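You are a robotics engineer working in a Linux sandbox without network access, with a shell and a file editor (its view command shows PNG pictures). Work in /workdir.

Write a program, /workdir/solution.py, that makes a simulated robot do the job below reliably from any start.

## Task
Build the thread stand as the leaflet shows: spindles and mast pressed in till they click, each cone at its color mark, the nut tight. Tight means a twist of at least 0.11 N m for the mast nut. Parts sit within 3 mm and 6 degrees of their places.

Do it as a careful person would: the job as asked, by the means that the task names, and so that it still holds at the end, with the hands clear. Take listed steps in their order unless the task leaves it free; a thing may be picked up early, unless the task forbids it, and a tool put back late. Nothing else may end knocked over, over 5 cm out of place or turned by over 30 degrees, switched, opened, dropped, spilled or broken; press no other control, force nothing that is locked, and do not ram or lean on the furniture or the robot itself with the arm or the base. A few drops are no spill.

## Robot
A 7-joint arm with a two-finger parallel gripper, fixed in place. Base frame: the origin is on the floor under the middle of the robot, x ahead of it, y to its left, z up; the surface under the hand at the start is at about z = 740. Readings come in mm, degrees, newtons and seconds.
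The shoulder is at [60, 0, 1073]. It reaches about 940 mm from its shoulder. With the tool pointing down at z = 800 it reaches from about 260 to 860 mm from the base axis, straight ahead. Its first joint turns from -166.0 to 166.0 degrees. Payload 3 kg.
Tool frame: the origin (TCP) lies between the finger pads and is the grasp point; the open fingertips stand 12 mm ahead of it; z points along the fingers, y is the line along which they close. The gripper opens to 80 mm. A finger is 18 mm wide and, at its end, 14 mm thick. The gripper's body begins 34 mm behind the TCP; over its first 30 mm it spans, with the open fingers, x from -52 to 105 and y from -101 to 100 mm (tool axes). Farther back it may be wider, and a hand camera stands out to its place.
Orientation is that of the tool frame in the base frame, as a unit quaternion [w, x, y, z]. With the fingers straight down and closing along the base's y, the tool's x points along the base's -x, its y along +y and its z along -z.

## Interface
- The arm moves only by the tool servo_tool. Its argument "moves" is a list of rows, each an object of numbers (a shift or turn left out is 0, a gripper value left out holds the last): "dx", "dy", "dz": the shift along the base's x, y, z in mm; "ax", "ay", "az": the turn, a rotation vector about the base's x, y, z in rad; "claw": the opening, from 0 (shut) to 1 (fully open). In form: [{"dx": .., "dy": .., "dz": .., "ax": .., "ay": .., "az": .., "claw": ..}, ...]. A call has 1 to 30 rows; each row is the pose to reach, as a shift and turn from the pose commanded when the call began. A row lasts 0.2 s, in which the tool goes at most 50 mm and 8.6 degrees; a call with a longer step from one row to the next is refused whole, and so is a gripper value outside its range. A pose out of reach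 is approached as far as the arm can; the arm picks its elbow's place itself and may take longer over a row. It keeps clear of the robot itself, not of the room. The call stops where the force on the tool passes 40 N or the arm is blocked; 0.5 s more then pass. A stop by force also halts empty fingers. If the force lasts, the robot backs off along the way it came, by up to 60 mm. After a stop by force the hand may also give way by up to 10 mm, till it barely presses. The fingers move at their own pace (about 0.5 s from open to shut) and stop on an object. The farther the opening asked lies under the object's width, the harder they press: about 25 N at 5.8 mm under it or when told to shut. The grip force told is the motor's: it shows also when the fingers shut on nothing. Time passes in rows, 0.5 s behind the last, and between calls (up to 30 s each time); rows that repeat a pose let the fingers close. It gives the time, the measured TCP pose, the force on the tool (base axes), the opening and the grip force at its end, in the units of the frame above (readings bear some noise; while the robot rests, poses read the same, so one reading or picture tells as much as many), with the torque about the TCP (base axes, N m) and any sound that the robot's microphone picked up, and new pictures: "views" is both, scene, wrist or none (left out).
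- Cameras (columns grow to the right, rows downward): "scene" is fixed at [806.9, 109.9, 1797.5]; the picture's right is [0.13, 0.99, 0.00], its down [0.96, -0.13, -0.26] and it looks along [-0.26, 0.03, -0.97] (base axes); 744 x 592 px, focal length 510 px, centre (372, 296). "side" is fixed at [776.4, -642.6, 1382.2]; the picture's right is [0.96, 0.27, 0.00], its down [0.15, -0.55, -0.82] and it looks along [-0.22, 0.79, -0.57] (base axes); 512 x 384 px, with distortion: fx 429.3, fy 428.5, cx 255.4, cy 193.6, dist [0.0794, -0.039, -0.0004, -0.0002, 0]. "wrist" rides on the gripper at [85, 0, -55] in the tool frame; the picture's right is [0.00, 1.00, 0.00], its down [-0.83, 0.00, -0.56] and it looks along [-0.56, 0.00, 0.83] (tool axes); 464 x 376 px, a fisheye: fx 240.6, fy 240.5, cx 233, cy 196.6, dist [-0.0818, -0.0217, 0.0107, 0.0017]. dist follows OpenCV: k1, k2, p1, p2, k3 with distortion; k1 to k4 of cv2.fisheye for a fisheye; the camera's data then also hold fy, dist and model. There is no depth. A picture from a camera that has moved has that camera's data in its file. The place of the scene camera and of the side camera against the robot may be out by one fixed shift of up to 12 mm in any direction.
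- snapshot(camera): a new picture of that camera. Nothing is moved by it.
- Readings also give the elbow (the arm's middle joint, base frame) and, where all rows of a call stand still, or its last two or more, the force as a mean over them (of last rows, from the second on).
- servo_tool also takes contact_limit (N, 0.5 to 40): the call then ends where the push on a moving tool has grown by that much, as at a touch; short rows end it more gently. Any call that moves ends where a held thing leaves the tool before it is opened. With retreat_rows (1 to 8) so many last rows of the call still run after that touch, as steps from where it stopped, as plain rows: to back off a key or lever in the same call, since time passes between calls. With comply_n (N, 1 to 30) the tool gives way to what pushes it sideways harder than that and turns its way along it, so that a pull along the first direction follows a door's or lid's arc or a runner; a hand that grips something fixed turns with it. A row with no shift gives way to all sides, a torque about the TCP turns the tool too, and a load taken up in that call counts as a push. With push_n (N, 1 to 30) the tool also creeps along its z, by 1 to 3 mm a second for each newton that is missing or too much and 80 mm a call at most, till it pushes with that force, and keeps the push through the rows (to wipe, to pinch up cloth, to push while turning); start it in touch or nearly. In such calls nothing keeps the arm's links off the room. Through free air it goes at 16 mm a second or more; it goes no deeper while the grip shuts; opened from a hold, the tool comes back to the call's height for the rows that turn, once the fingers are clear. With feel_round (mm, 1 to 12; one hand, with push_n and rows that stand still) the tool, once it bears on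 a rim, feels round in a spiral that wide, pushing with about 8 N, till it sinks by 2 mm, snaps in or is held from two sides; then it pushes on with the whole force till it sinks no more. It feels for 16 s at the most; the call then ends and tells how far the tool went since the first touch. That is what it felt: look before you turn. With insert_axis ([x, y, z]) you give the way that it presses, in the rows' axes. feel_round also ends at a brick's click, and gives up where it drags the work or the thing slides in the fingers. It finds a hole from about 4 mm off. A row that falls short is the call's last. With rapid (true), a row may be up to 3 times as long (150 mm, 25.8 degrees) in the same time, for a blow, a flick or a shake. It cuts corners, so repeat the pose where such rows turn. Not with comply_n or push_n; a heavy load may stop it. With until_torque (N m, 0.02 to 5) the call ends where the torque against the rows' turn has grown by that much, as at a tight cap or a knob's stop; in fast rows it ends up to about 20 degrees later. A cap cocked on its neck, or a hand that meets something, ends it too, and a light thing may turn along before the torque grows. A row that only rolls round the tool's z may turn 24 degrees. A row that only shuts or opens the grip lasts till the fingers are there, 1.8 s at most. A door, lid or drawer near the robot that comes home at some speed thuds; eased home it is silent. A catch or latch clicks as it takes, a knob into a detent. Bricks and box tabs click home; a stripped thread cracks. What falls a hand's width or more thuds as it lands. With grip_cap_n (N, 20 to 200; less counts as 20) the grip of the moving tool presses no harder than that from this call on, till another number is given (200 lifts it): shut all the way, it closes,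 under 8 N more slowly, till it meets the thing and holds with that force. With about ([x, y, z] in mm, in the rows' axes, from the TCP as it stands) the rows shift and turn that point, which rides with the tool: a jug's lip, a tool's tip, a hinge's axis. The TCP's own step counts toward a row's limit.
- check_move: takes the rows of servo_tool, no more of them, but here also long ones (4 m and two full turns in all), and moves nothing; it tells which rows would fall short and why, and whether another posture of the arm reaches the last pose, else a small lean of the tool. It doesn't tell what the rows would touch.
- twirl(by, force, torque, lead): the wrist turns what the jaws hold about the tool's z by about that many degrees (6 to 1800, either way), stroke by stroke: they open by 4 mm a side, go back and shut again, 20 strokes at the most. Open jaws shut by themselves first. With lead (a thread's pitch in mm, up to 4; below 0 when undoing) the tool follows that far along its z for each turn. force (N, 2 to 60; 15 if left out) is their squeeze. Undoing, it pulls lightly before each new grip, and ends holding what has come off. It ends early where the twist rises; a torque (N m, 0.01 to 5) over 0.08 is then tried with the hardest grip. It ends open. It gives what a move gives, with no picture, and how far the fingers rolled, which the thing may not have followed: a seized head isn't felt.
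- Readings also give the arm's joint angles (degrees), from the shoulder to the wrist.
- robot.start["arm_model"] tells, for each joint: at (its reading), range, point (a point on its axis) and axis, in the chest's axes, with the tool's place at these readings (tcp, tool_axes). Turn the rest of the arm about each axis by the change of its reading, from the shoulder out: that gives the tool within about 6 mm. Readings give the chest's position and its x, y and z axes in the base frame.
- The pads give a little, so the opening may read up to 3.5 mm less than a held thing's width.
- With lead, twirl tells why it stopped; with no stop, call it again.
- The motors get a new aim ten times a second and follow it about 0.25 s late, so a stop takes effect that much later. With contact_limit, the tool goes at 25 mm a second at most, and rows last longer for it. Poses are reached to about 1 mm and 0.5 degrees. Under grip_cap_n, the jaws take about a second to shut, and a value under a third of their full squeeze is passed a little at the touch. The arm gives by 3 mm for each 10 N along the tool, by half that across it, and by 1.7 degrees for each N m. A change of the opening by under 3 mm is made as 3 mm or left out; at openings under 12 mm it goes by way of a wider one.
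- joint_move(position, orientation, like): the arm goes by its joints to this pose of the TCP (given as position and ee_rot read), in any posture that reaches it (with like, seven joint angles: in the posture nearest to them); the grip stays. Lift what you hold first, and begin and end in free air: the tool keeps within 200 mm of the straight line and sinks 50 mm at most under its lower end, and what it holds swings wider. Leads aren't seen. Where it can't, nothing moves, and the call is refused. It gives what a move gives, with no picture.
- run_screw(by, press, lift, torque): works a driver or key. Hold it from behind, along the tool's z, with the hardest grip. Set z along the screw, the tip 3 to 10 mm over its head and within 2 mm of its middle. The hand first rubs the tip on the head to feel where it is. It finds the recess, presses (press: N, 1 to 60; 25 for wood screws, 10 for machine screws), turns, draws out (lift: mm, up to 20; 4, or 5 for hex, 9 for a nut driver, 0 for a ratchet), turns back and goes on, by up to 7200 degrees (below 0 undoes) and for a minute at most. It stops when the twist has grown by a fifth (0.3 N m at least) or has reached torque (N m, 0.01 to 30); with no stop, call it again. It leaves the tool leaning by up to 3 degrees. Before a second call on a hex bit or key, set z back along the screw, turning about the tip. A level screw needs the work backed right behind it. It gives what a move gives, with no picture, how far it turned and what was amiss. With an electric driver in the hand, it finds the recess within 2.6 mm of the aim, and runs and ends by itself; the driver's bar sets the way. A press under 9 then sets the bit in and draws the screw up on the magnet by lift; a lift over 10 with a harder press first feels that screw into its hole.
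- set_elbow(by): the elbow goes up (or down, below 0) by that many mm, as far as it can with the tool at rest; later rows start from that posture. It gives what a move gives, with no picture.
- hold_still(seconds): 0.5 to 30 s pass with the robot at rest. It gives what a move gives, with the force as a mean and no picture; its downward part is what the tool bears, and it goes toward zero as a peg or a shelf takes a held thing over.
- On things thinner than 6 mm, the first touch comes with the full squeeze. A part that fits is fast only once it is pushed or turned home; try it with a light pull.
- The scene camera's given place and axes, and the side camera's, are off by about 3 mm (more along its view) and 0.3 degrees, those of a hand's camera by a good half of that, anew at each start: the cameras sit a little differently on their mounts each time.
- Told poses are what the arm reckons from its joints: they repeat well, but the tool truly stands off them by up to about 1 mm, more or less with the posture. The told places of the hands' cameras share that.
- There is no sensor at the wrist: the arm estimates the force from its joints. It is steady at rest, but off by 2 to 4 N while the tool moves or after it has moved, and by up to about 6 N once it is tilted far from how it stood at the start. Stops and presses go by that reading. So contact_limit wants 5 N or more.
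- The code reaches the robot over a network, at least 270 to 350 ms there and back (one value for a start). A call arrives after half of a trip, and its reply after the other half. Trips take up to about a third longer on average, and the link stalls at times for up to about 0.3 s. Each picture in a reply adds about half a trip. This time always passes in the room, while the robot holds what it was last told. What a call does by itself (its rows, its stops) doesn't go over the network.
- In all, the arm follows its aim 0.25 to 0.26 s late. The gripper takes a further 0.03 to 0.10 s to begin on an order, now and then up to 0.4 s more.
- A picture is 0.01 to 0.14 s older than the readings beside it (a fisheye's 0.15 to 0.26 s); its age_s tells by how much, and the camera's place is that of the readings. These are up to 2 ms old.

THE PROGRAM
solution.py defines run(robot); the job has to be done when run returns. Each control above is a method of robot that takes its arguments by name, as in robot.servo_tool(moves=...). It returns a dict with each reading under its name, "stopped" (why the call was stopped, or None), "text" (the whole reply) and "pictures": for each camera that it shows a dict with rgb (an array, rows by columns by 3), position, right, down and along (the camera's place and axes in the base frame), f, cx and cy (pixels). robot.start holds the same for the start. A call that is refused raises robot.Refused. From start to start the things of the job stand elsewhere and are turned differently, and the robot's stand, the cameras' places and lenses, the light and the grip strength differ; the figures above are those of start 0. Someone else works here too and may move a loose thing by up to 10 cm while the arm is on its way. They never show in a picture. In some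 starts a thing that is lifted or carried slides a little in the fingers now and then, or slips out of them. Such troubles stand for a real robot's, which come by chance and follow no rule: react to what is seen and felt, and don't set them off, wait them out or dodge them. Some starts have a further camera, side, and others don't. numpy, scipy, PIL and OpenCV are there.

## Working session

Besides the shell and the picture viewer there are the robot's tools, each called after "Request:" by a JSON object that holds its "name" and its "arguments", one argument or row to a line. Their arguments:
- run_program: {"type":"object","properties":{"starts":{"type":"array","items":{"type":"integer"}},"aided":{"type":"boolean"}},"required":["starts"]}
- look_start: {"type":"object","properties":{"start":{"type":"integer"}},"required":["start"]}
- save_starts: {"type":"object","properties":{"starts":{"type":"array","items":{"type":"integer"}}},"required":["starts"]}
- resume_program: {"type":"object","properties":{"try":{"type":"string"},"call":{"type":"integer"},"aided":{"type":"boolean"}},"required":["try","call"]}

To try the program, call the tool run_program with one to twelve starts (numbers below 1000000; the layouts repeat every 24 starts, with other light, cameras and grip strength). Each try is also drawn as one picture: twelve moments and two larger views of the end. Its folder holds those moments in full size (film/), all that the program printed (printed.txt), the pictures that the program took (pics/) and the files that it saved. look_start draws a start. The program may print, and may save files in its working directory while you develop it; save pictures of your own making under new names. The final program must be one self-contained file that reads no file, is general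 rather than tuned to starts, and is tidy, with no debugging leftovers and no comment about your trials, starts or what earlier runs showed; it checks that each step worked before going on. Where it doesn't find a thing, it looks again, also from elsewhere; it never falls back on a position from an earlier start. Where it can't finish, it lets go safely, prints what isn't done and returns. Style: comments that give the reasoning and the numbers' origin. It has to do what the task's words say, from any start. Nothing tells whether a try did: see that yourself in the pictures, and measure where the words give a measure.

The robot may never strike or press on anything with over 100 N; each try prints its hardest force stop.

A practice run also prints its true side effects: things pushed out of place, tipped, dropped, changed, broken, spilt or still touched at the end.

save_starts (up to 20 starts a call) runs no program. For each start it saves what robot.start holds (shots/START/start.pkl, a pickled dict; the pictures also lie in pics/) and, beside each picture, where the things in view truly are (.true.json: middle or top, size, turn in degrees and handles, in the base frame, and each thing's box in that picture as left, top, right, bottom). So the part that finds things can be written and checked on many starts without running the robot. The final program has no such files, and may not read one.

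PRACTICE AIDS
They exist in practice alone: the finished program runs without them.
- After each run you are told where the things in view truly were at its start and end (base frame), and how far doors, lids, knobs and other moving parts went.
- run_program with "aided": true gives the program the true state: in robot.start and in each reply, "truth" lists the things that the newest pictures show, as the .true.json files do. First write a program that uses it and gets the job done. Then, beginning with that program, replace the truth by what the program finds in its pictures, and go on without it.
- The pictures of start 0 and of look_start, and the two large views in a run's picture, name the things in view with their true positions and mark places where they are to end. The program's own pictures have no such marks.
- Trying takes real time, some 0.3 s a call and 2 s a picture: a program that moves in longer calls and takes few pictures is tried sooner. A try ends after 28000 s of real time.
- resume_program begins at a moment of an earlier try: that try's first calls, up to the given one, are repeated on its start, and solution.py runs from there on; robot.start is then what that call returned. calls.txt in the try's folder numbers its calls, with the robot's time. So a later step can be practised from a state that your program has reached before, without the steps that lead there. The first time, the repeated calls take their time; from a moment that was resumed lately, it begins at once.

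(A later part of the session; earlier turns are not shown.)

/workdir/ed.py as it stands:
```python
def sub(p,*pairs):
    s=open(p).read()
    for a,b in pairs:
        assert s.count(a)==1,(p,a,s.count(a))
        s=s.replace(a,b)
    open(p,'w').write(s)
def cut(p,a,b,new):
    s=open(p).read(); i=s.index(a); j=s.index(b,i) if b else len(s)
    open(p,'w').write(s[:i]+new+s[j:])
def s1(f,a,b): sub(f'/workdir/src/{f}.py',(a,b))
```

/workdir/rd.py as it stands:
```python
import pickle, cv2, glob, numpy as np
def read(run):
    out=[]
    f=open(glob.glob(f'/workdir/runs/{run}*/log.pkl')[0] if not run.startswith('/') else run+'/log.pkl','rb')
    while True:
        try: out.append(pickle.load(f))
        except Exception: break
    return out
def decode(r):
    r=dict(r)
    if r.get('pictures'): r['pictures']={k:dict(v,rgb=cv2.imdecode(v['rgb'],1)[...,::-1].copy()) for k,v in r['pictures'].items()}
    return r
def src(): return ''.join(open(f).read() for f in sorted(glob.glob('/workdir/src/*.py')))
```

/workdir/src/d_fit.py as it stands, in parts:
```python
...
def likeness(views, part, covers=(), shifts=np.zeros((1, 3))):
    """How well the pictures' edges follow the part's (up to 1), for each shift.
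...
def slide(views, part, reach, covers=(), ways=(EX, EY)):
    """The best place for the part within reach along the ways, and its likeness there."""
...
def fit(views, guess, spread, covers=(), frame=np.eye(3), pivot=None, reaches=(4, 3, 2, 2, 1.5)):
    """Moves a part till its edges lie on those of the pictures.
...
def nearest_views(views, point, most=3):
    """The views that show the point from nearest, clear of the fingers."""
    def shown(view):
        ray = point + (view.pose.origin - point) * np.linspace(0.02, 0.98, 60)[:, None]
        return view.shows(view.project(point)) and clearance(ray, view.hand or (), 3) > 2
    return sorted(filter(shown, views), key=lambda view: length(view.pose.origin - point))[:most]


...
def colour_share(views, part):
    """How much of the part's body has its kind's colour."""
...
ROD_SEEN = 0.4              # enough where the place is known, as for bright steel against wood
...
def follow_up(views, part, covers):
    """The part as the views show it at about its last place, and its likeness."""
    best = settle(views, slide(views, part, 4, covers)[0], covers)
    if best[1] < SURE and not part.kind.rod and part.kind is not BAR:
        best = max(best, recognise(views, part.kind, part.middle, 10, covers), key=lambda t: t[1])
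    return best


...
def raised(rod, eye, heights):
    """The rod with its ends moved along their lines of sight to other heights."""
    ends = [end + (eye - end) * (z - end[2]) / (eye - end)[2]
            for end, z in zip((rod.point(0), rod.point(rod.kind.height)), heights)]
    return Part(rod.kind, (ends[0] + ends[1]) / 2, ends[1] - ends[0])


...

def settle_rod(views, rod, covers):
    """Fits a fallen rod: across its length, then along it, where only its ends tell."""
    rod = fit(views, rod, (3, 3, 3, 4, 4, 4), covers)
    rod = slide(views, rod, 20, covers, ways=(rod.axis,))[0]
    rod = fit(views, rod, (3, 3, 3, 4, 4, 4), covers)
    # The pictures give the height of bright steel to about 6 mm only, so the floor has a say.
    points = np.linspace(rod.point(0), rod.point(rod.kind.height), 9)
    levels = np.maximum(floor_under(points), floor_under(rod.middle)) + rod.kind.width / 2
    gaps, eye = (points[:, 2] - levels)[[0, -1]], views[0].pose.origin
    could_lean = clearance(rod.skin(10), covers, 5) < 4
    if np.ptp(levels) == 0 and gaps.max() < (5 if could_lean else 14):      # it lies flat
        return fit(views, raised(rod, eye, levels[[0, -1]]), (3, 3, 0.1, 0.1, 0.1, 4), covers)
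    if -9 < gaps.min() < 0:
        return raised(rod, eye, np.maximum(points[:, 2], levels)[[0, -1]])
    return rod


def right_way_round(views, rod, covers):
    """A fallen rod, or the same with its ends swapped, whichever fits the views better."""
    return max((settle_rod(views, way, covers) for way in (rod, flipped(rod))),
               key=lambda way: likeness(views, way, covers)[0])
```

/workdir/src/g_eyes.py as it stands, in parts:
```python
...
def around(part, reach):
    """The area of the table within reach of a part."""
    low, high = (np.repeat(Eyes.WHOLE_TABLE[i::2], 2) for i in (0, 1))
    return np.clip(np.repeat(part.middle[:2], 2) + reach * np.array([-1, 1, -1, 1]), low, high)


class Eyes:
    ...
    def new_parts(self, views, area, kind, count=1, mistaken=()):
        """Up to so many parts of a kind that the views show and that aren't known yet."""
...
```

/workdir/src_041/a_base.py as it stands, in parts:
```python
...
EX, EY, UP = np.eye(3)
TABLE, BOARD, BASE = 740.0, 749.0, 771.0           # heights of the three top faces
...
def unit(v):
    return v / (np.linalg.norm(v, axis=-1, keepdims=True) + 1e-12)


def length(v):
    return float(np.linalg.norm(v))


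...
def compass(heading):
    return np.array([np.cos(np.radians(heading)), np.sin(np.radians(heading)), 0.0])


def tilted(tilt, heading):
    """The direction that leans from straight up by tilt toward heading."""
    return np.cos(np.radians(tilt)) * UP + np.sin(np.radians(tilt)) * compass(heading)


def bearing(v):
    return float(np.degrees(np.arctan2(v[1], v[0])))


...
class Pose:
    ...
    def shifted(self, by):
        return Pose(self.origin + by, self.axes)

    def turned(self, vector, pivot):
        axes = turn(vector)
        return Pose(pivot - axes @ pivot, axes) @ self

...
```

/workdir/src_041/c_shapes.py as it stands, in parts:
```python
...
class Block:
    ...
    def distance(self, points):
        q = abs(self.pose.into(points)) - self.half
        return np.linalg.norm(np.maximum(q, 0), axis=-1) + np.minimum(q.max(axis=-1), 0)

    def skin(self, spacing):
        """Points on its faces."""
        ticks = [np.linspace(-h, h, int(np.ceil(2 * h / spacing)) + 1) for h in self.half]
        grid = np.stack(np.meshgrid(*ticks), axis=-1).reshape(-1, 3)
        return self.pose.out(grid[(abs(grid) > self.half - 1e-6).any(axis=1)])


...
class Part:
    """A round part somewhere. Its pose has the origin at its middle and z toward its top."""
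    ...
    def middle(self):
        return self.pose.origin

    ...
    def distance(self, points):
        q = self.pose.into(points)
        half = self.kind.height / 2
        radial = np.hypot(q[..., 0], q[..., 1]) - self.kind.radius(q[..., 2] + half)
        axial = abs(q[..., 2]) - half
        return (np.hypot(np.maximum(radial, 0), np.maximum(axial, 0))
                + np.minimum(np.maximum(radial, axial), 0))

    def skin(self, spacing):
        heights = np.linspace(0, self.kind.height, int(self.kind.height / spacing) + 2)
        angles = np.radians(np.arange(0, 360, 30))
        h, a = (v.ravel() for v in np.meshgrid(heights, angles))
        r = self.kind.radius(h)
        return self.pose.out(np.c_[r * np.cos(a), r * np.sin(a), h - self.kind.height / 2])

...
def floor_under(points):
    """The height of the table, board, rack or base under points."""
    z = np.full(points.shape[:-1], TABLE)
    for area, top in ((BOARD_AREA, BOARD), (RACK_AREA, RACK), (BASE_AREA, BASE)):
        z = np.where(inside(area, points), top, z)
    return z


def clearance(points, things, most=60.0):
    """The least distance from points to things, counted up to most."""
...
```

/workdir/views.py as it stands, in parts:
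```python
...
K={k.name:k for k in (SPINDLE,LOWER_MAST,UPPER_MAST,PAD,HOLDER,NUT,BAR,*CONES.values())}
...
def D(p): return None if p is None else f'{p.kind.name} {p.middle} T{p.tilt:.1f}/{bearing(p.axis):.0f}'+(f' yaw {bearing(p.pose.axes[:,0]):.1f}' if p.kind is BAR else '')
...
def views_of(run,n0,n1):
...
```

View /workdir/v/a.png

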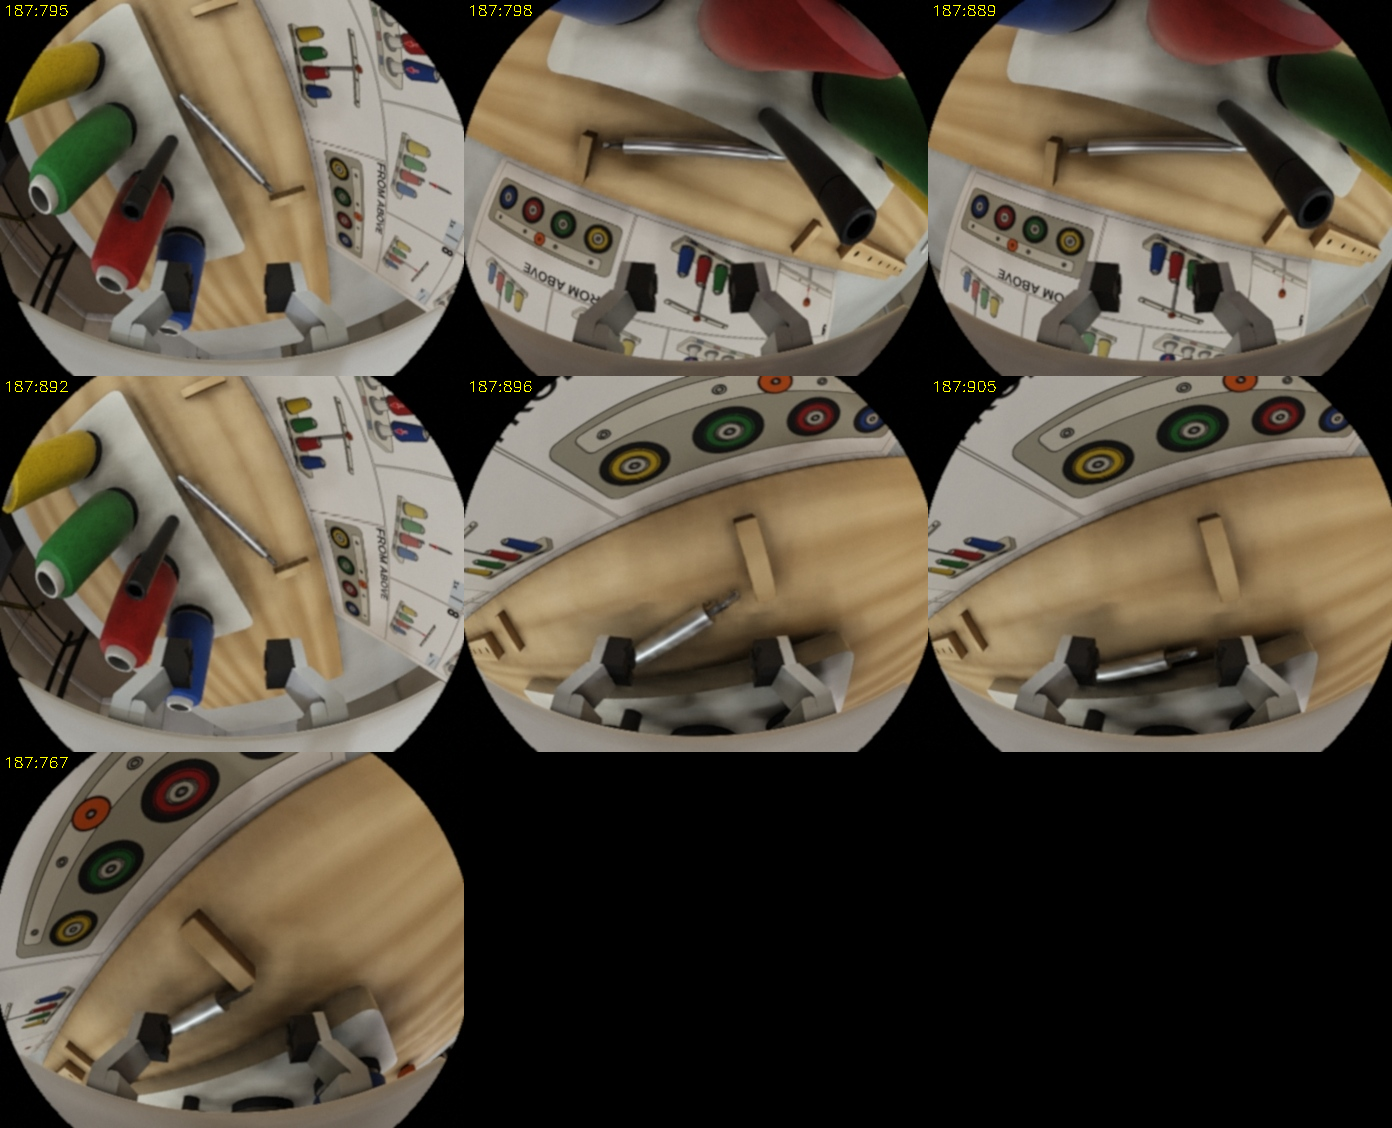

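```bash
cd /workdir; cat > /tmp/st.py <<'EOF'
from views import *
import glob,re,sys,pickle
out=[]
runs=sorted(glob.glob('runs/03[0-8]_*')+glob.glob('runs/041_*'))[int(sys.argv[1])::2]
for run in runs:
    try: T=open(run+'/log.txt').read().splitlines()
    except Exception: continue
    rows=[]
    for i,l in enumerate(T):
        m=re.match(r"\[(\d+) t\d+\] look_at (FAILED.*seen )?(spindle|upper mast|lower mast) \[([^\]]*)\] T([\d.]+)/(-?\d+)",l)
        if m and float(m[5])>35:
            p=Part(K[m[3]],np.array(m[4].split(),float),tilted(float(m[5]),float(m[6])))
            took=False
            for l2 in T[i+1:]:
                if 'look_at' in l2: break
                if 'TOOK' in l2 or 'take FAILED Slipped' in l2 or 'closed to 17' in l2: took=True
            rows.append((int(m[1]),p,bool(m[2]),took))
    if not rows or 'kit' not in T[0]: continue
    _,earlier=views_of(run[5:],20,52); seen=[]
    for n,p,failed,took in rows:
        if any(length(p.middle-q)<6 for q in seen) or len(seen)>14: continue
        seen.append(p.middle)
        true=any(t and q.kind is p.kind and q.distance(p.middle)<5 and 0<=n2-n<300 for n2,q,_,t in rows)
        job,views=views_of(run[5:],n-12,n); views=views[-2:]
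        covers=[c for c in job.space.covers() if not(getattr(c,'kind',0) is p.kind and c.tilt>20)]
        s,sc=follow_up(views,p,covers); e=nearest_views(earlier,s.middle)
        print(run[5:8],run[-3:],n,'T' if true else '?','fail' if failed else 'ok',p.kind.name[:3],s.middle.round().astype(int),round(s.tilt),'L %.2f S %.2f'%(sc,colour_share(views,s)),'| %.2f %.2f'%(likeness(e,s,covers)[0],colour_share(e,s)) if e else '',flush=True)
EOF
cp /tmp/st.py st.py; (OMP_NUM_THREADS=1 timeout 560 python3 st.py 0 > /tmp/o0 2>&1 & OMP_NUM_THREADS=1 timeout 560 python3 st.py 1 > /tmp/o1 2>&1; wait); cat /tmp/o0 /tmp/o1 | grep -v " low " | sort -k4,4 -s | tr -s ' '
```

```text
041 177 150 ? fail spi [-462 -176 770] 61 L 0.08 S 0.09 | 0.02 0.02
041 177 157 ? fail spi [-485 -225 753] 78 L 0.22 S 0.62 | 0.01 0.01
041 177 163 ? fail spi [-459 -219 771] 117 L 0.07 S 0.19 | 0.01 0.01
041 177 169 ? ok spi [-487 -88 748] 92 L 0.28 S 0.80 | 0.01 0.02
041 177 192 ? ok spi [-511 -98 744] 90 L 0.40 S 0.95 | 0.00 0.02
041 177 218 ? fail spi [-509 -98 744] 90 L -0.02 S 0.04 | 0.00 0.02
041 177 236 ? ok spi [-489 -273 744] 90 L 0.38 S 0.95 | -0.02 0.01
041 177 272 ? fail spi [-439 -147 744] 90 L 0.24 S 0.30 | 0.00 0.03
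041 177 278 ? fail spi [-434 -269 744] 90 L 0.29 S 0.89 | 0.05 0.03
041 177 284 ? fail spi [-435 -219 744] 90 L 0.27 S 0.92 | 0.06 0.03
041 177 291 ? ok spi [-439 -103 744] 90 L 0.35 S 0.92 | -0.00 0.02
041 177 356 ? ok spi [-309 -40 753] 90 L 0.49 S 0.86 | 0.26 0.01
041 177 379 ? ok spi [-306 -35 747] 97 L 0.73 S 0.83 | 0.34 0.15
041 177 497 ? fail spi [-229 3 771] 90 L 0.24 S 0.74 | 0.02 0.29
041 187 798 ? fail upp [ 31 -36 753] 84 L 0.31 S 0.91 | 0.09 0.41
041 187 828 ? fail upp [-483 -134 746] 90 L 0.13 S 0.92 | -0.00 0.01
041 187 834 ? fail upp [-483 -232 746] 90 L 0.08 S 0.94 | 0.01 0.02
041 187 840 ? fail upp [-481 -223 752] 94 L 0.11 S 0.72 | 0.01 0.02
041 187 928 ? ok upp [ 13 -58 755] 90 L 0.31 S 0.87 | 0.14 0.52
041 187 974 ? fail upp [-482 -116 751] 86 L 0.15 S 0.77 | -0.00 0.01
041 178 125 ? ok spi [-242 -200 753] 90 L 0.67 S 0.97 | 0.08 0.04
041 178 736 ? ok upp [ 35 -14 754] 89 L 0.40 S 0.98 | 0.00 0.34
041 178 820 ? fail upp [-353 -187 771] 104 L 0.24 S 0.69 | -0.08 0.07
041 178 1093 ? fail upp [-482 9 753] 96 L 0.11 S 0.63 | -0.01 0.03
041 178 1136 ? fail upp [-487 -45 757] 95 L 0.13 S 0.83 | 0.01 0.01
041 177 319 T ok spi [-284 -51 753] 90 L 0.67 S 0.99 | 0.11 0.16
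041 181 148 T ok spi [ -25 -129 775] 90 L 0.51 S 0.76 | 0.00 0.15
041 181 183 T ok spi [ -8 -238 753] 90 L 0.75 S 0.99 | 0.08 0.21
041 181 282 T ok spi [-196 -161 753] 90 L 0.59 S 0.97 | -0.07 0.10
041 181 364 T ok spi [-232 -140 753] 90 L 0.78 S 0.99 | 0.22 0.50
041 187 100 T ok spi [-200 -144 758] 96 L 0.76 S 0.98 | -0.05 0.07
041 187 207 T ok spi [-236 -107 759] 86 L 0.63 S 0.93 | 0.03 0.12
041 187 238 T ok spi [-345 -79 753] 90 L 0.68 S 0.98 | 0.06 0.12
041 187 319 T ok spi [-362 -147 753] 90 L 0.61 S 0.95 | 0.13 0.04
041 187 757 T ok upp [ 36 -21 755] 90 L 0.49 S 0.98 | 0.13 0.59
041 178 149 T ok spi [-143 -191 753] 90 L 0.70 S 0.99 | 0.16 0.06
041 178 603 T ok upp [ -9 -20 755] 90 L 0.46 S 0.99 | 0.08 0.43
041 178 647 T ok upp [-196 -64 755] 90 L 0.50 S 0.99 | 0.10 0.42
041 178 682 T ok upp [-310 -120 755] 90 L 0.51 S 0.99 | 0.02 0.13
041 178 773 T ok upp [ 11 -1 755] 90 L 0.44 S 0.95 | 0.04 0.42
041 178 781 T ok upp [ 11 -1 755] 90 L 0.49 S 0.97 | 0.05 0.42
041 178 826 T ok upp [-365 -192 755] 90 L 0.54 S 0.99 | -0.08 0.16
041 178 920 T ok upp [-188 -221 755] 90 L 0.45 S 0.99 | 0.02 0.13
041 178 967 T ok upp [ -25 -239 755] 90 L 0.53 S 0.99 | 0.04 0.33
041 178 1015 T ok upp [ -92 -224 755] 90 L 0.49 S 0.98 | -0.05 0.18
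041 180 342 T ok spi [-168 -173 753] 90 L 0.62 S 0.98 | 0.06 0.17
041 180 377 T ok spi [ -31 -218 753] 90 L 0.83 S 0.99 | 0.10 0.17
041 180 448 T ok spi [ -13 -216 753] 90 L 0.64 S 0.97 | 0.09 0.20
041 184 171 T ok spi [-235 -121 753] 90 L 0.61 S 0.98 | -0.05 0.12
041 186 229 T ok spi [-303 -124 753] 90 L 0.62 S 0.98 | 0.04 0.06
041 186 308 T ok spi [ 356 -231 753] 90 L 0.73 S 0.99 | -0.02 0.04
```

```bash
cd /workdir; cat > /tmp/p.py <<'EOF'
from views import *
import views as V
old=V.right_way_round
def rw(near,rod,covers):
    r=old(near,rod,covers); n=nearest_views(near,r.middle)
    print('    ',D(rod)[10:],'->',D(r)[10:],'L %.2f S %.2f sunk %.1f'%(likeness(n,r,covers)[0],colour_share(n,r) if n else 0,clearance(r.skin(10),covers,0)),[v.n for v in n]); return r
V.right_way_round=rw
for run,a,b in (('041_start187',775,792),('041_start178',1048,1063)):
    job0,earlier=views_of(run,20,52)
    job,views=views_of(run,a,b); job.eyes.earlier=earlier; kind=job.lost.kind
    job.space.loose=[p for p in job.space.loose if not(p.kind is kind and p.tilt>20)]
    print(run,[D(p) for p in job.eyes.new_parts(views,around(job.lost,190),kind)])
EOF
OMP_NUM_THREADS=1 timeout 550 python3 -u - < /tmp/p.py; grep -n "UPPER_MAST = " -A4 src/c_shapes.py;  grep -n "def follow_up" -A22 src/d_fit.py; sed -n 1,27p src/d_fit.py; cat gap.py
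```

```text
      [ 47.5 -30.  754.9] T90.0/18 ->  [ 45.9 -33.4 754.9] T90.0/-165 L 0.27 S 0.78 sunk -4.8 [780, 786, 783]
      [ 49.4 -29.1 754.4] T97.0/22 ->  [ 46.8 -34.2 754.9] T90.0/-161 L 0.27 S 0.78 sunk -4.8 [780, 786, 783]
      [ 49.6 -31.  757.9] T99.7/23 ->  [ 45.9 -34.5 754.9] T90.0/-161 L 0.25 S 0.80 sunk -4.3 [780, 786, 783]
      [ -5.  -19.9 754.9] T90.0/90 ->  [ -6.5 -25.4 752.2] T91.0/-90 L -0.04 S 0.40 sunk -22.9 [780, 786, 783]
      [ -5.5 -21.6 761.4] T100.9/89 ->  [ -6.4 -23.  766.7] T98.8/87 L 0.07 S 0.41 sunk -4.3 [780, 786, 783]
      [ -5.9 -25.2 766.4] T103.7/89 ->  [ -6.2 -23.8 767.8] T78.7/-93 L 0.09 S 0.42 sunk -4.2 [780, 786, 783]
      [  64.5 -158.4  776.9] T90.0/12 ->  [  64.2 -158.1  782.2] T91.5/11 L 0.25 S 0.47 sunk -3.7 [786, 783, 789]
      [  73.4 -158.7  761.4] T95.1/11 ->  [  78.  -152.2  776.9] T90.0/-170 L 0.18 S 0.41 sunk -3.8 [786, 783, 789]
      [  69.6 -157.3  776.9] T106.1/10 ->  [  87.6 -158.5  773.8] T75.0/-176 L 0.35 S 0.77 sunk -11.5 [786, 783, 789]
      [ -1.3 -92.9 776.9] T90.0/174 ->  [  9.1 -92.5 776.9] T90.0/170 L 0.14 S 0.35 sunk -2.6 [780, 786, 783]
      [ -4.  -92.8 788.4] T110.4/174 ->  [ -4.6 -90.5 787.5] T107.9/172 L 0.22 S 0.49 sunk -6.7 [780, 783, 786]
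      [ -7.  -92.4 781.9] T107.2/174 ->  [ -6.  -92.7 780.8] T69.9/-6 L 0.33 S 0.46 sunk -16.3 [780, 783, 786]
      [ 54.3 -26.9 754.9] T90.0/18 ->  [ 53.2 -26.1 754.9] T90.0/-160 L 0.30 S 0.75 sunk -4.5 [780, 786, 783]
      [ 51.4 -27.6 754.4] T83.0/14 ->  [ 49.1 -28.1 750.9] T103.7/-171 L 0.37 S 0.76 sunk -1.6 [780, 786, 783]
      [ 54.3 -26.9 754.9] T90.0/18 ->  [ 53.2 -26.1 754.9] T90.0/-160 L 0.30 S 0.75 sunk -4.5 [780, 786, 783]
041_start187 []
      [ 21.6   1.5 754.9] T90.0/72 ->  [ 18.9  -1.4 752.7] T83.5/71 L 0.38 S 0.85 sunk -19.0 [1051, 1060, 1057]
      [ 20.6   0.2 758.9] T93.4/71 ->  [ 16.6  -2.5 756.3] T91.5/71 L 0.46 S 0.86 sunk -20.9 [1051, 1060, 1057]
      [ 22.2   3.2 754.4] T96.8/71 ->  [ 18.6  -2.3 752.7] T88.6/73 L 0.57 S 0.86 sunk -22.0 [1051, 1060, 1057]
      [ 12.2 -21.5 754.9] T90.0/78 ->  [ 13.8  -0.9 751.7] T96.4/-103 L 0.52 S 0.95 sunk -21.6 [1051, 1060, 1057]
      [ 12.7 -19.8 761.4] T102.6/78 ->  [  9.8 -19.1 765.9] T99.5/76 L 0.38 S 0.89 sunk -6.9 [1051, 1060, 1057]
      [ 12.7 -19.6 757.9] T99.9/78 ->  [ 11.9  -9.6 753.5] T99.9/76 L 0.56 S 0.90 sunk -17.5 [1051, 1060, 1057]
      [ 16.1 -18.2 754.9] T90.0/72 ->  [ 13.9 -17.4 752.9] T80.5/72 L 0.28 S 0.84 sunk -17.7 [1051, 1060, 1057]
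      [ 18.2 -14.7 750.4] T93.7/71 ->  [ 17.8  -9.5 747.3] T88.3/67 L 0.46 S 0.72 sunk -16.6 [1051, 1060, 1057]
      [ 19.8 -13.1 745.9] T90.0/72 ->  [ 19.5 -10.4 747.3] T87.7/70 L 0.47 S 0.73 sunk -16.5 [1051, 1060, 1057]
      [ 10.2 -26.  754.9] T90.0/78 ->  [  7.1 -28.3 751. ] T91.3/-105 L 0.23 S 0.83 sunk -24.4 [1051, 1060, 1057]
      [ 10.7 -25.1 757.9] T99.4/79 ->  [  8.3 -23.4 755.6] T100.0/76 L 0.41 S 0.85 sunk -9.1 [1051, 1060, 1057]
      [ 10.6 -23.8 754.4] T96.8/79 ->  [  7.7 -25.9 752.9] T90.4/76 L 0.26 S 0.93 sunk -21.1 [1051, 1060, 1057]
      [ 22.4 -23.6 754.9] T90.0/72 ->  [ 21.7 -19.2 759.6] T94.5/77 L 0.38 S 0.71 sunk -10.6 [1051, 1060, 1057]
      [ 21.7 -26.1 766.4] T93.1/72 ->  [ 21.6 -20.1 765.9] T99.4/76 L 0.32 S 0.76 sunk -6.1 [1051, 1060, 1057]
      [ 21.2 -27.8 769.9] T90.0/72 ->  [ 21.  -23.  763.5] T87.7/-103 L 0.30 S 0.72 sunk -8.2 [1051, 1060, 1057]
041_start178 []
59:UPPER_MAST = Kind("upper mast", None, [(0, 3.5), (16, 4), (16.1, 5.9), (116, 5.9), (116.1, 3),
60-                                       (132.5, 3)], (0, 0), 105)
61-PAD = Kind("foam pad", "dark", [(0, 26), (8, 26)], (5.2, 5.2), 12)
62-HOLDER = Kind("cone holder", "white", [(0, 16.4), (37.8, 11.3)], (4.1, 4.1), 29)
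63-NUT = Kind("nut", "orange", [(0, 6.5), (6, 6.5), (6.1, 12.6), (16, 12.6)], (2.9, 2.9), 16)
303:def follow_up(views, part, covers):
304-    """The part as the views show it at about its last place, and its likeness."""
305-    best = settle(views, slide(views, part, 4, covers)[0], covers)
306-    if best[1] < SURE and not part.kind.rod and part.kind is not BAR:
307-        best = max(best, recognise(views, part.kind, part.middle, 10, covers), key=lambda t: t[1])
308-    return best
309-
310-
311-def hold_in(view, held, covers):
312-    """A held part as the hand camera shows it. It may have slid or swung between the pads."""
313-    tool, score = view.tool, likeness([view], held, covers)[0]
314-
315-    def slid(part):
316-        if part.kind is not PAD:
317-            return slide([view], part, 14, covers, (part.axis,))
318-        # Both ways look much alike from the camera, but a pinched disc mostly rolls sideways.
319-        sideways, outward = (slide([view], part, 8, covers, (way,)) for way in tool.axes.T[::2])
320-        return outward if outward[1] > sideways[1] + 0.08 else sideways
321-
322-    tried = [(held, score + 0.08), slid(held)]
323-    if max(score, tried[1][1]) < SEEN + 0.05 and held.kind is not BAR:
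324-        for angle in range(-60, 61, 6):
325-            swung, swung_score = slid(held.turned(angle * tool.axes[:, 1], tool.out(5 * UP)))


# ---------------------------------------------------------------------------- seeing parts

def edges_in(view, part, covers=()):
    """The part's edges that the view shows: points, tangents, and which of them are bold."""
    eye = view.pose.origin
    points, tangents, bold = part.outline(eye)
    shown = view.shows(view.project(points))
    toward = unit(eye - points)[:, None]
    # Walk from each point toward the camera and see whether something is in the way.
    shown &= part.distance(points[:, None] + toward * np.array([[3], [8], [20]])).min(axis=1) > -0.7
    steps = np.linspace(0.01, 0.95, 40)[:, None]
    rays = points[:, None] + (eye - points)[:, None] * steps
    middle_ray = part.middle + (eye - part.middle) * steps
    for cover in [*covers, *(view.hand or ())]:
        if cover.distance(middle_ray).min() < part.extent + 5:
            shown &= cover.distance(rays).min(axis=1) > 0.3
    return points[shown], tangents[shown], bold[shown], bold[shown].sum() / max(bold.sum(), 1)


def normals_in(view, points, tangents):
    pixels = view.project(points)
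    along = unit(view.project(points + 0.2 * tangents) - pixels)
    return pixels, np.c_[-along[:, 1], along[:, 0]]


from off import *
import sys
which,seed=sys.argv[1],int(sys.argv[2])
j=job('025_start147',{'mast':17,'cone':16,'bar0':0,'bar':18}[which]); j.space.loose=[]
j.space.travel(Pose([0,-200,1050],hand_down(90)))
kind={'mast':UPPER_MAST,'cone':CONES['blue']}.get(which,BAR)
seat=j.seat_of(kind)
rng=np.random.default_rng(seed); res=[]
tilt,h=min(kind.rests,key=lambda r:abs(r[0]-90))
while len(res)<int(sys.argv[3]):
    if kind is BAR:
        y=rng.uniform(-52,22); p=Bar([rng.uniform(-30,30),y,753 if y<-25 else 765],rng.uniform(-6,6))
        if not res: p=Bar([-13.6,-38.5,753.3],3.3)
        if clearance(p.shifted(4.1*UP*(y>-25)).skin(5),j.space.covers()+j.space.floors[2:],5)<0: continue
    else:
        p=Part(kind,[rng.uniform(-170,170),rng.uniform(-57,28),BOARD+h],tilted(tilt,rng.uniform(0,360)))
        if clearance(p.skin(5),j.space.covers()+j.space.floors[2:],5)<0: continue
    j.space.loose=[p]; t=time.time()
    try: g=j.hands.choose_grasp(p,seat); r='grasp'
    except Blocked:
        r='NONE'; without=copy(j.space); without.loose=[]
        for c,start,shift,top in islice(j.space.ranked(j.hands.shoves(p),0,p),150):
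            way=line(start,start.shifted(shift),10)
            if all(without.room(q,0)>0 for q in way) and j.arm.reaches(way)[0].all(): r=f'shove {shift} top {top} cost {c:.0f} {hl(start)}'; break
    res.append(r)
    if r!='grasp' or kind is BAR: print(p.middle[:2],round(bearing(p.lengthwise)),r,r=='grasp' and (p.pose.into(g[0].origin),hl(g[0])),round(time.time()-t),flush=True)
print({k:sum(r.startswith(k) for r in res) for k in('grasp','shove','NONE')})
```

```bash
cd /workdir; sed -n '/^def fit(/,/^def nearest_views/p' src/d_fit.py | head -8; sed -n '/^def settle(/,/^def stands_out/p' src/d_fit.py; cp -r src src_041b; cat > /tmp/p.py <<'EOF'
from ed import *
cut('src/d_fit.py','def settle_rod','def right_way_round','''def laid(rod, covers):
    """The rod as it rests on what is under it: with its middle as low as that lets it sink."""
    way, along = compass(bearing(rod.axis)), np.linspace(-0.48, 0.48, 20) * rod.kind.height
    spine = rod.middle * [1, 1, 0] + np.outer(along, way)
    columns = spine[:, None] + np.outer(np.arange(TABLE, TABLE + 70), UP)
    tops = floor_under(spine)
    for thing in covers:
        if thing.distance(rod.middle) < rod.kind.height:
            tops = np.maximum(tops, (columns[..., 2] * (thing.distance(columns) < 0)).max(axis=1))
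    # It bears on one point to each side of its middle: the two that hold the middle highest.
    slopes = (tops[10:] - tops[:10, None]) / (along[10:] - along[:10, None])
    middles = tops[10:] - slopes * along[10:]
    return Part(rod.kind, [*rod.middle[:2], middles.max() + rod.kind.width / 2],
                unit(way + slopes.flat[middles.argmax()] * UP))


def settle_rod(views, rod, covers):
    """Fits a fallen rod: across its length, then along it, where only its ends tell.

    The pictures give the height of bright steel to about 6 mm only, so it is taken to rest on
    what is under it unless it plainly leans against something.
    """
    def agreement(rod):
        return likeness(views, rod, covers)[0] + 0.4 * colour_share(views, rod)

    resting = leaning = rod
    for reach in (36, 12):
        leaning = slide(views, leaning, reach / 2, covers, ways=(leaning.axis,))[0]
        leaning = fit(views, leaning, (3, 3, 3, 4, 4, 4), covers)
        resting = fit(views, resting, (3, 3, 0.1, 0.1, 0.1, 4), covers)
        ways = np.array([resting.axis, compass(bearing(resting.axis) + 90)])
        resting = max((laid(resting.shifted(steps @ ways), covers)
                       for steps in product(np.linspace(-reach, reach, 13), (0, -2, 2))),
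                      key=agreement)
    resting = fit(views, resting, (1, 1, 0.1, 0.1, 0.1, 2), covers)
    leans = abs(leaning.tilt - 90) > 12 and abs(clearance(leaning.skin(10), covers, 7)) < 6
    return leaning if leans and agreement(leaning) > agreement(resting) + 0.1 else resting


''')
EOF
python3 - < /tmp/p.py;  cat > /tmp/p.py <<'EOF'
from views import *
import time
for run,a,b in (('041_start187',775,792),('041_start178',1048,1063),('041_start177',132,144),('041_start177',340,349)):
    job0,earlier=views_of(run,20,52); t=time.time()
    job,views=views_of(run,a,b); job.eyes.earlier=earlier; kind=job.lost.kind
    job.space.loose=[p for p in job.space.loose if not(p.kind is kind and p.tilt>20)]; covers=job.space.covers()
    print(run,[(D(p),likeness(nearest_views(views,p.middle),p,covers)[0],colour_share(nearest_views(views,p.middle),p)) for p in job.eyes.new_parts(views,around(job.lost,190),kind)],time.time()-t)
EOF
OMP_NUM_THREADS=1 timeout 550 python3 -u - < /tmp/p.py
```

```text
def fit(views, guess, spread, covers=(), frame=np.eye(3), pivot=None, reaches=(4, 3, 2, 2, 1.5)):
    """Moves a part till its edges lie on those of the pictures.

    spread says how far it may stray from the guess: three shifts and three turns (about the
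    pivot, else its middle) along the axes of the frame.
    """
    pivot = guess.middle if pivot is None else pivot

def settle(views, part, covers=()):
    """Fits a part that is nearly placed, held to stand where it seems to. Gives its likeness."""
    if part.kind.rod and part.tilt < 10:        # on the bottom of a hole, with a little play
        part = fit(views, part, (1.5, 1.5, 0.3, 0.7, 0.7, 1), covers, pivot=part.point(0))
        return part, likeness(views, part, covers)[0]
    if part.kind.rod:
        part = settle_rod(views, part, covers)
        return part, likeness(views, part, covers)[0]
    if part.kind is BAR:        # too narrow to show its roll
        part = fit(views, part, (4, 4, 3, 0.1, 2, 5), covers, part.pose.axes)
        return part, likeness(views, part, covers)[0]
    free = fit(views, part, (4, 4, 3, 8, 8, 8), covers)
    free_score, foot = likeness(views, free, covers)[0], free.point(0)
    floor = floor_under(foot + np.array([EX, -EX, EY, -EY]) * 0.35 * part.kind.radii[0])
    gap = abs(foot[2] - floor[0])       # one picture from above may be out by 7 mm in this
    if free.tilt < 9 and np.ptp(floor) == 0 and gap < 8:
        standing = copy(free)
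        standing.pose = Pose([*free.middle[:2], floor[0] + part.kind.height / 2],
                             turn(swing(free.axis, UP)) @ free.pose.axes)
        standing = fit(views, standing, (3, 3, 0.6, 0.01, 0.01, 3), covers)
        score = likeness(views, standing, covers)[0]
        if (free.tilt < 4 and gap < 4) or score > free_score - 0.03:
            return standing, score
    return free, free_score


def stands_out(view, rod):
041_start187 [('upper mast [ 28.1 -36.4 754.9] T90.0/-161', np.float64(0.4062603135416389), 0.7787957688172659)] 84.17855048179626
041_start178 [('upper mast [ 17.1  -9.1 780.4] T86.9/76', np.float64(0.399855608984486), 0.883557935555776)] 86.5504162311554
041_start177 [('spindle [-283.8  -51.5  753. ] T90.0/-31', np.float64(0.6918123099210759), 0.8987219532330831)] 35.47576665878296
041_start177 [('spindle [-307.3  -38.5  753. ] T90.0/-13', np.float64(0.729805789565877), 0.9084343512852987)] 30.30655813217163
```

```bash
cd /workdir; cp /tmp/p.py /tmp/four.py; cat > /tmp/p.py <<'EOF'
from ed import *
s1('d_fit','''        rods = [raised(flat, eye, heights) for heights in product(levels, repeat=2)]
        rods.sort(key=lambda rod: 0.002 * abs(rod.tilt - 90) - likeness(near, rod, covers)[0])
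        for rod in [flat] + rods[:2]:
            rod = right_way_round(near, rod, covers)
''','''        aloft = max((raised(flat, eye, heights) for heights in product(levels, repeat=2)),
                    key=lambda rod: likeness(near, rod, covers)[0] - 0.002 * abs(rod.tilt - 90))
        for rod in (settle_rod(near, flat, covers), settle_rod(near, aloft, covers)):
''')
s1('d_fit',"best = ([], 0.7 * ROD_SEEN) ","best = ([], 0.55 * ROD_SEEN)")
s1('g_eyes','''            there = score > 0.8 * ROD_SEEN and colour_share(views, seen) > 0.55
''','''            share = colour_share(views, seen)
            there = share > 0.55 and score + 0.5 * share > 0.72
''')
EOF
python3 - < /tmp/p.py; sed -i "s/print(run\[5:8\],run\[-3:\],n,/print(run[-3:],n,/; s/s.middle.round().astype(int),round(s.tilt)/s.middle.round().astype(int),(s.middle-p.middle).round().astype(int),round(s.tilt)/; s/,'| %.2f %.2f'.* if e else ''//" st.py; (OMP_NUM_THREADS=1 timeout 570 python3 st.py 0 > /tmp/o0 2>&1 & (OMP_NUM_THREADS=1 timeout 400 python3 st.py 1 > /tmp/o1 2>&1; OMP_NUM_THREADS=1 timeout 170 python3 -u - < /tmp/four.py); wait); cat /tmp/o0 /tmp/o1 | sort -k3,3 -s | tr -s ' ' | grep -v "? .*\[-[45][0-9][0-9]"
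```

```text
041_start187 [('upper mast [ 29.4 -39.1 754.9] T90.0/21', np.float64(0.35796897478914486), 0.8090226352214813)] 33.30111503601074
041_start178 [('upper mast [ 17.1  -9.1 780.4] T86.9/76', np.float64(0.399855608984486), 0.883557935555776)] 32.89832901954651
041_start177 [('spindle [-284.8  -51.9  753. ] T90.0/149', np.float64(0.6622800054468496), 0.8766302267710367)] 12.490126609802246
041_start177 [('spindle [-307.7  -38.3  753. ] T90.0/167', np.float64(0.7189183057900426), 0.9187005559603373)] 11.374557971954346
177 356 ? ok spi [-306 -37 753] [1 3 0] 90 L 0.66 S 0.87
177 379 ? ok spi [-304 -38 753] [ 2 -3 6] 90 L 0.49 S 0.89
177 497 ? fail spi [-287 7 753] [-46 7 -18] 90 L 0.42 S 0.71
187 798 ? fail upp [ 16 -45 767] [-14 -8 16] 79 L 0.28 S 0.87
187 928 ? ok upp [ 13 -56 768] [ 0 1 13] 78 L 0.33 S 0.87
178 125 ? ok spi [-242 -200 753] [0 0 0] 90 L 0.67 S 0.96
178 736 ? ok upp [ 35 -14 755] [0 0 1] 90 L 0.42 S 0.98
178 820 ? fail upp [-358 -189 755] [ -6 -3 -15] 90 L 0.27 S 0.76
177 319 T ok spi [-284 -51 753] [0 0 0] 90 L 0.68 S 0.99
181 148 T ok spi [ -24 -128 775] [0 1 0] 90 L 0.56 S 0.89
181 183 T ok spi [ -8 -238 753] [0 0 0] 90 L 0.75 S 0.99
181 282 T ok spi [-196 -160 753] [0 1 0] 90 L 0.61 S 0.96
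181 364 T ok spi [-232 -140 753] [0 0 0] 90 L 0.78 S 0.99
181 759 T ok low [-215 -189 756] [0 0 0] 90 L 0.77 S 0.99
187 100 T ok spi [-200 -143 756] [ 0 1 -2] 95 L 0.66 S 0.99
187 207 T ok spi [-236 -106 760] [0 1 1] 90 L 0.63 S 0.94
187 238 T ok spi [-345 -80 753] [ 0 -1 0] 90 L 0.76 S 0.98
187 319 T ok spi [-363 -145 753] [0 0 0] 90 L 0.66 S 0.97
187 757 T ok upp [ 36 -21 755] [0 0 0] 90 L 0.49 S 0.98
168 604 T ok low [-218 -103 756] [0 0 0] 90 L 0.76 S 0.99
178 149 T ok spi [-143 -191 753] [0 0 0] 90 L 0.70 S 0.99
178 603 T ok upp [ -9 -20 755] [0 0 0] 90 L 0.46 S 0.99
178 647 T ok upp [-195 -64 755] [0 0 0] 90 L 0.52 S 0.99
178 682 T ok upp [-310 -120 755] [0 0 0] 90 L 0.51 S 0.99
178 773 T ok upp [ 1 -12 755] [ 1 -1 0] 90 L 0.34 S 0.95
178 781 T ok upp [ 9 -2 761] [-2 -1 6] 95 L 0.33 S 0.92
178 826 T ok upp [-365 -192 755] [0 0 0] 90 L 0.54 S 0.99
178 920 T ok upp [-188 -221 755] [0 0 0] 90 L 0.45 S 0.99
178 967 T ok upp [ -25 -239 755] [0 0 0] 90 L 0.53 S 0.99
178 1015 T ok upp [ -92 -224 755] [0 0 0] 90 L 0.49 S 0.98
180 342 T ok spi [-167 -173 753] [1 1 0] 90 L 0.71 S 0.97
180 377 T ok spi [ -31 -218 753] [0 0 0] 90 L 0.83 S 0.98
180 448 T ok spi [ -13 -216 753] [0 0 0] 90 L 0.64 S 0.98
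182 437 T ok low [-137 -204 756] [0 0 0] 90 L 0.80 S 0.99
182 473 T ok low [-329 -143 756] [0 0 0] 90 L 0.78 S 0.99
182 506 T ok low [-239 -179 756] [0 0 0] 90 L 0.78 S 0.99
182 558 T ok low [-152 -239 756] [0 0 0] 90 L 0.80 S 0.99
184 171 T ok spi [-234 -121 753] [0 0 0] 90 L 0.73 S 0.98
186 229 T ok spi [-302 -123 753] [1 1 0] 90 L 0.74 S 0.98
186 308 T ok spi [ 356 -231 753] [ 0 -1 0] 90 L 0.72 S 0.99
188 381 T ok low [-108 -211 756] [0 0 0] 90 L 0.81 S 0.99
188 462 T ok low [-211 -221 756] [0 0 0] 90 L 0.79 S 0.99
```

```bash
cd /workdir; cat > /tmp/p.py <<'EOF'
from ed import *
s1('d_fit','''    tops = floor_under(spine)
    for thing in covers:
        if thing.distance(rod.middle) < rod.kind.height:
            tops = np.maximum(tops, (columns[..., 2] * (thing.distance(columns) < 0)).max(axis=1))
''','''    # Within 3 mm of an edge it is likelier to lie beside that than on it.
    tops = floor_under(spine + 3 * np.array([EX, -EX, EY, -EY])[:, None]).min(axis=0)
    for thing in covers:
        if thing.distance(rod.middle) < rod.kind.height:
            within = columns[..., 2] * (thing.distance(columns) < -3)
            tops = np.maximum(tops, within.max(axis=1) + 3.5)
''')
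s1('d_fit','''        return likeness(views, rod, covers)[0] + 0.4 * colour_share(views, rod)
''','''        return (likeness(views, rod, covers)[0] + 0.4 * colour_share(views, rod)
                - 0.007 * min(abs(rod.tilt - 90), 15))
''')
s1('d_fit','''        ways = np.array([resting.axis, compass(bearing(resting.axis) + 90)])
        resting = max((laid(resting.shifted(steps @ ways), covers)
                       for steps in product(np.linspace(-reach, reach, 13), (0, -2, 2))),
                      key=agreement)
''','''        aside = 2 * compass(bearing(resting.axis) + 90)
        guesses = [resting, resting.shifted(aside), resting.shifted(-aside),
                   *(resting.turned(angle * UP, resting.middle) for angle in (3, -3))]
        resting = max((laid(guess.shifted(step * guess.axis), covers) for guess in guesses
                       for step in np.linspace(-reach, reach, 13)), key=agreement)
''')
s1('d_fit',"agreement(resting) + 0.1 else","agreement(resting) + 0.05 else")
EOF
python3 - < /tmp/p.py; (OMP_NUM_THREADS=1 timeout 570 python3 st.py 0 > /tmp/o0 2>&1 & (OMP_NUM_THREADS=1 timeout 400 python3 st.py 1 > /tmp/o1 2>&1; OMP_NUM_THREADS=1 timeout 170 python3 -u - < /tmp/four.py); wait); cat /tmp/o0 /tmp/o1 | sort -k3,3 -s | tr -s ' ' | grep -v "? .*\[-[45][0-9][0-9]" | grep -v "T ok.* 90 L 0.[4-9]"
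```

```text
041_start187 [('upper mast [ 28.8 -36.4 754.9] T90.0/19', np.float64(0.41043537595297147), 0.7773805757363638)] 43.933106422424316
041_start178 [('upper mast [ 17.6  -8.4 779.6] T87.5/76', np.float64(0.41669742135514837), 0.9072477618853251)] 43.73667812347412
041_start177 [('spindle [-284.8  -51.9  753. ] T90.0/149', np.float64(0.6622800054468473), 0.8766302267710367)] 17.885008096694946
041_start177 [('spindle [-307.5  -39.4  753. ] T90.0/169', np.float64(0.6887134656858388), 0.8906232317288717)] 16.209594011306763
177 356 ? ok spi [-307 -37 753] [0 3 0] 90 L 0.71 S 0.86
177 379 ? ok spi [-308 -36 753] [-2 -1 6] 90 L 0.67 S 0.91
177 497 ? fail spi [-280 7 753] [-39 7 -18] 90 L 0.48 S 0.75
187 798 ? fail upp [ 15 -45 755] [-15 -8 3] 90 L 0.30 S 0.89
187 928 ? ok upp [ 13 -56 755] [0 2 0] 90 L 0.36 S 0.87
178 125 ? ok spi [-242 -200 753] [0 0 0] 90 L 0.67 S 0.96
178 736 ? ok upp [ 35 -14 755] [0 0 1] 90 L 0.42 S 0.98
178 820 ? fail upp [-358 -189 755] [ -6 -3 -15] 90 L 0.27 S 0.76
187 100 T ok spi [-200 -143 757] [ 0 1 -1] 95 L 0.70 S 0.99
178 773 T ok upp [ 1 -12 755] [ 1 -1 0] 90 L 0.34 S 0.95
178 781 T ok upp [ 9 -1 759] [-3 0 4] 94 L 0.35 S 0.93
```

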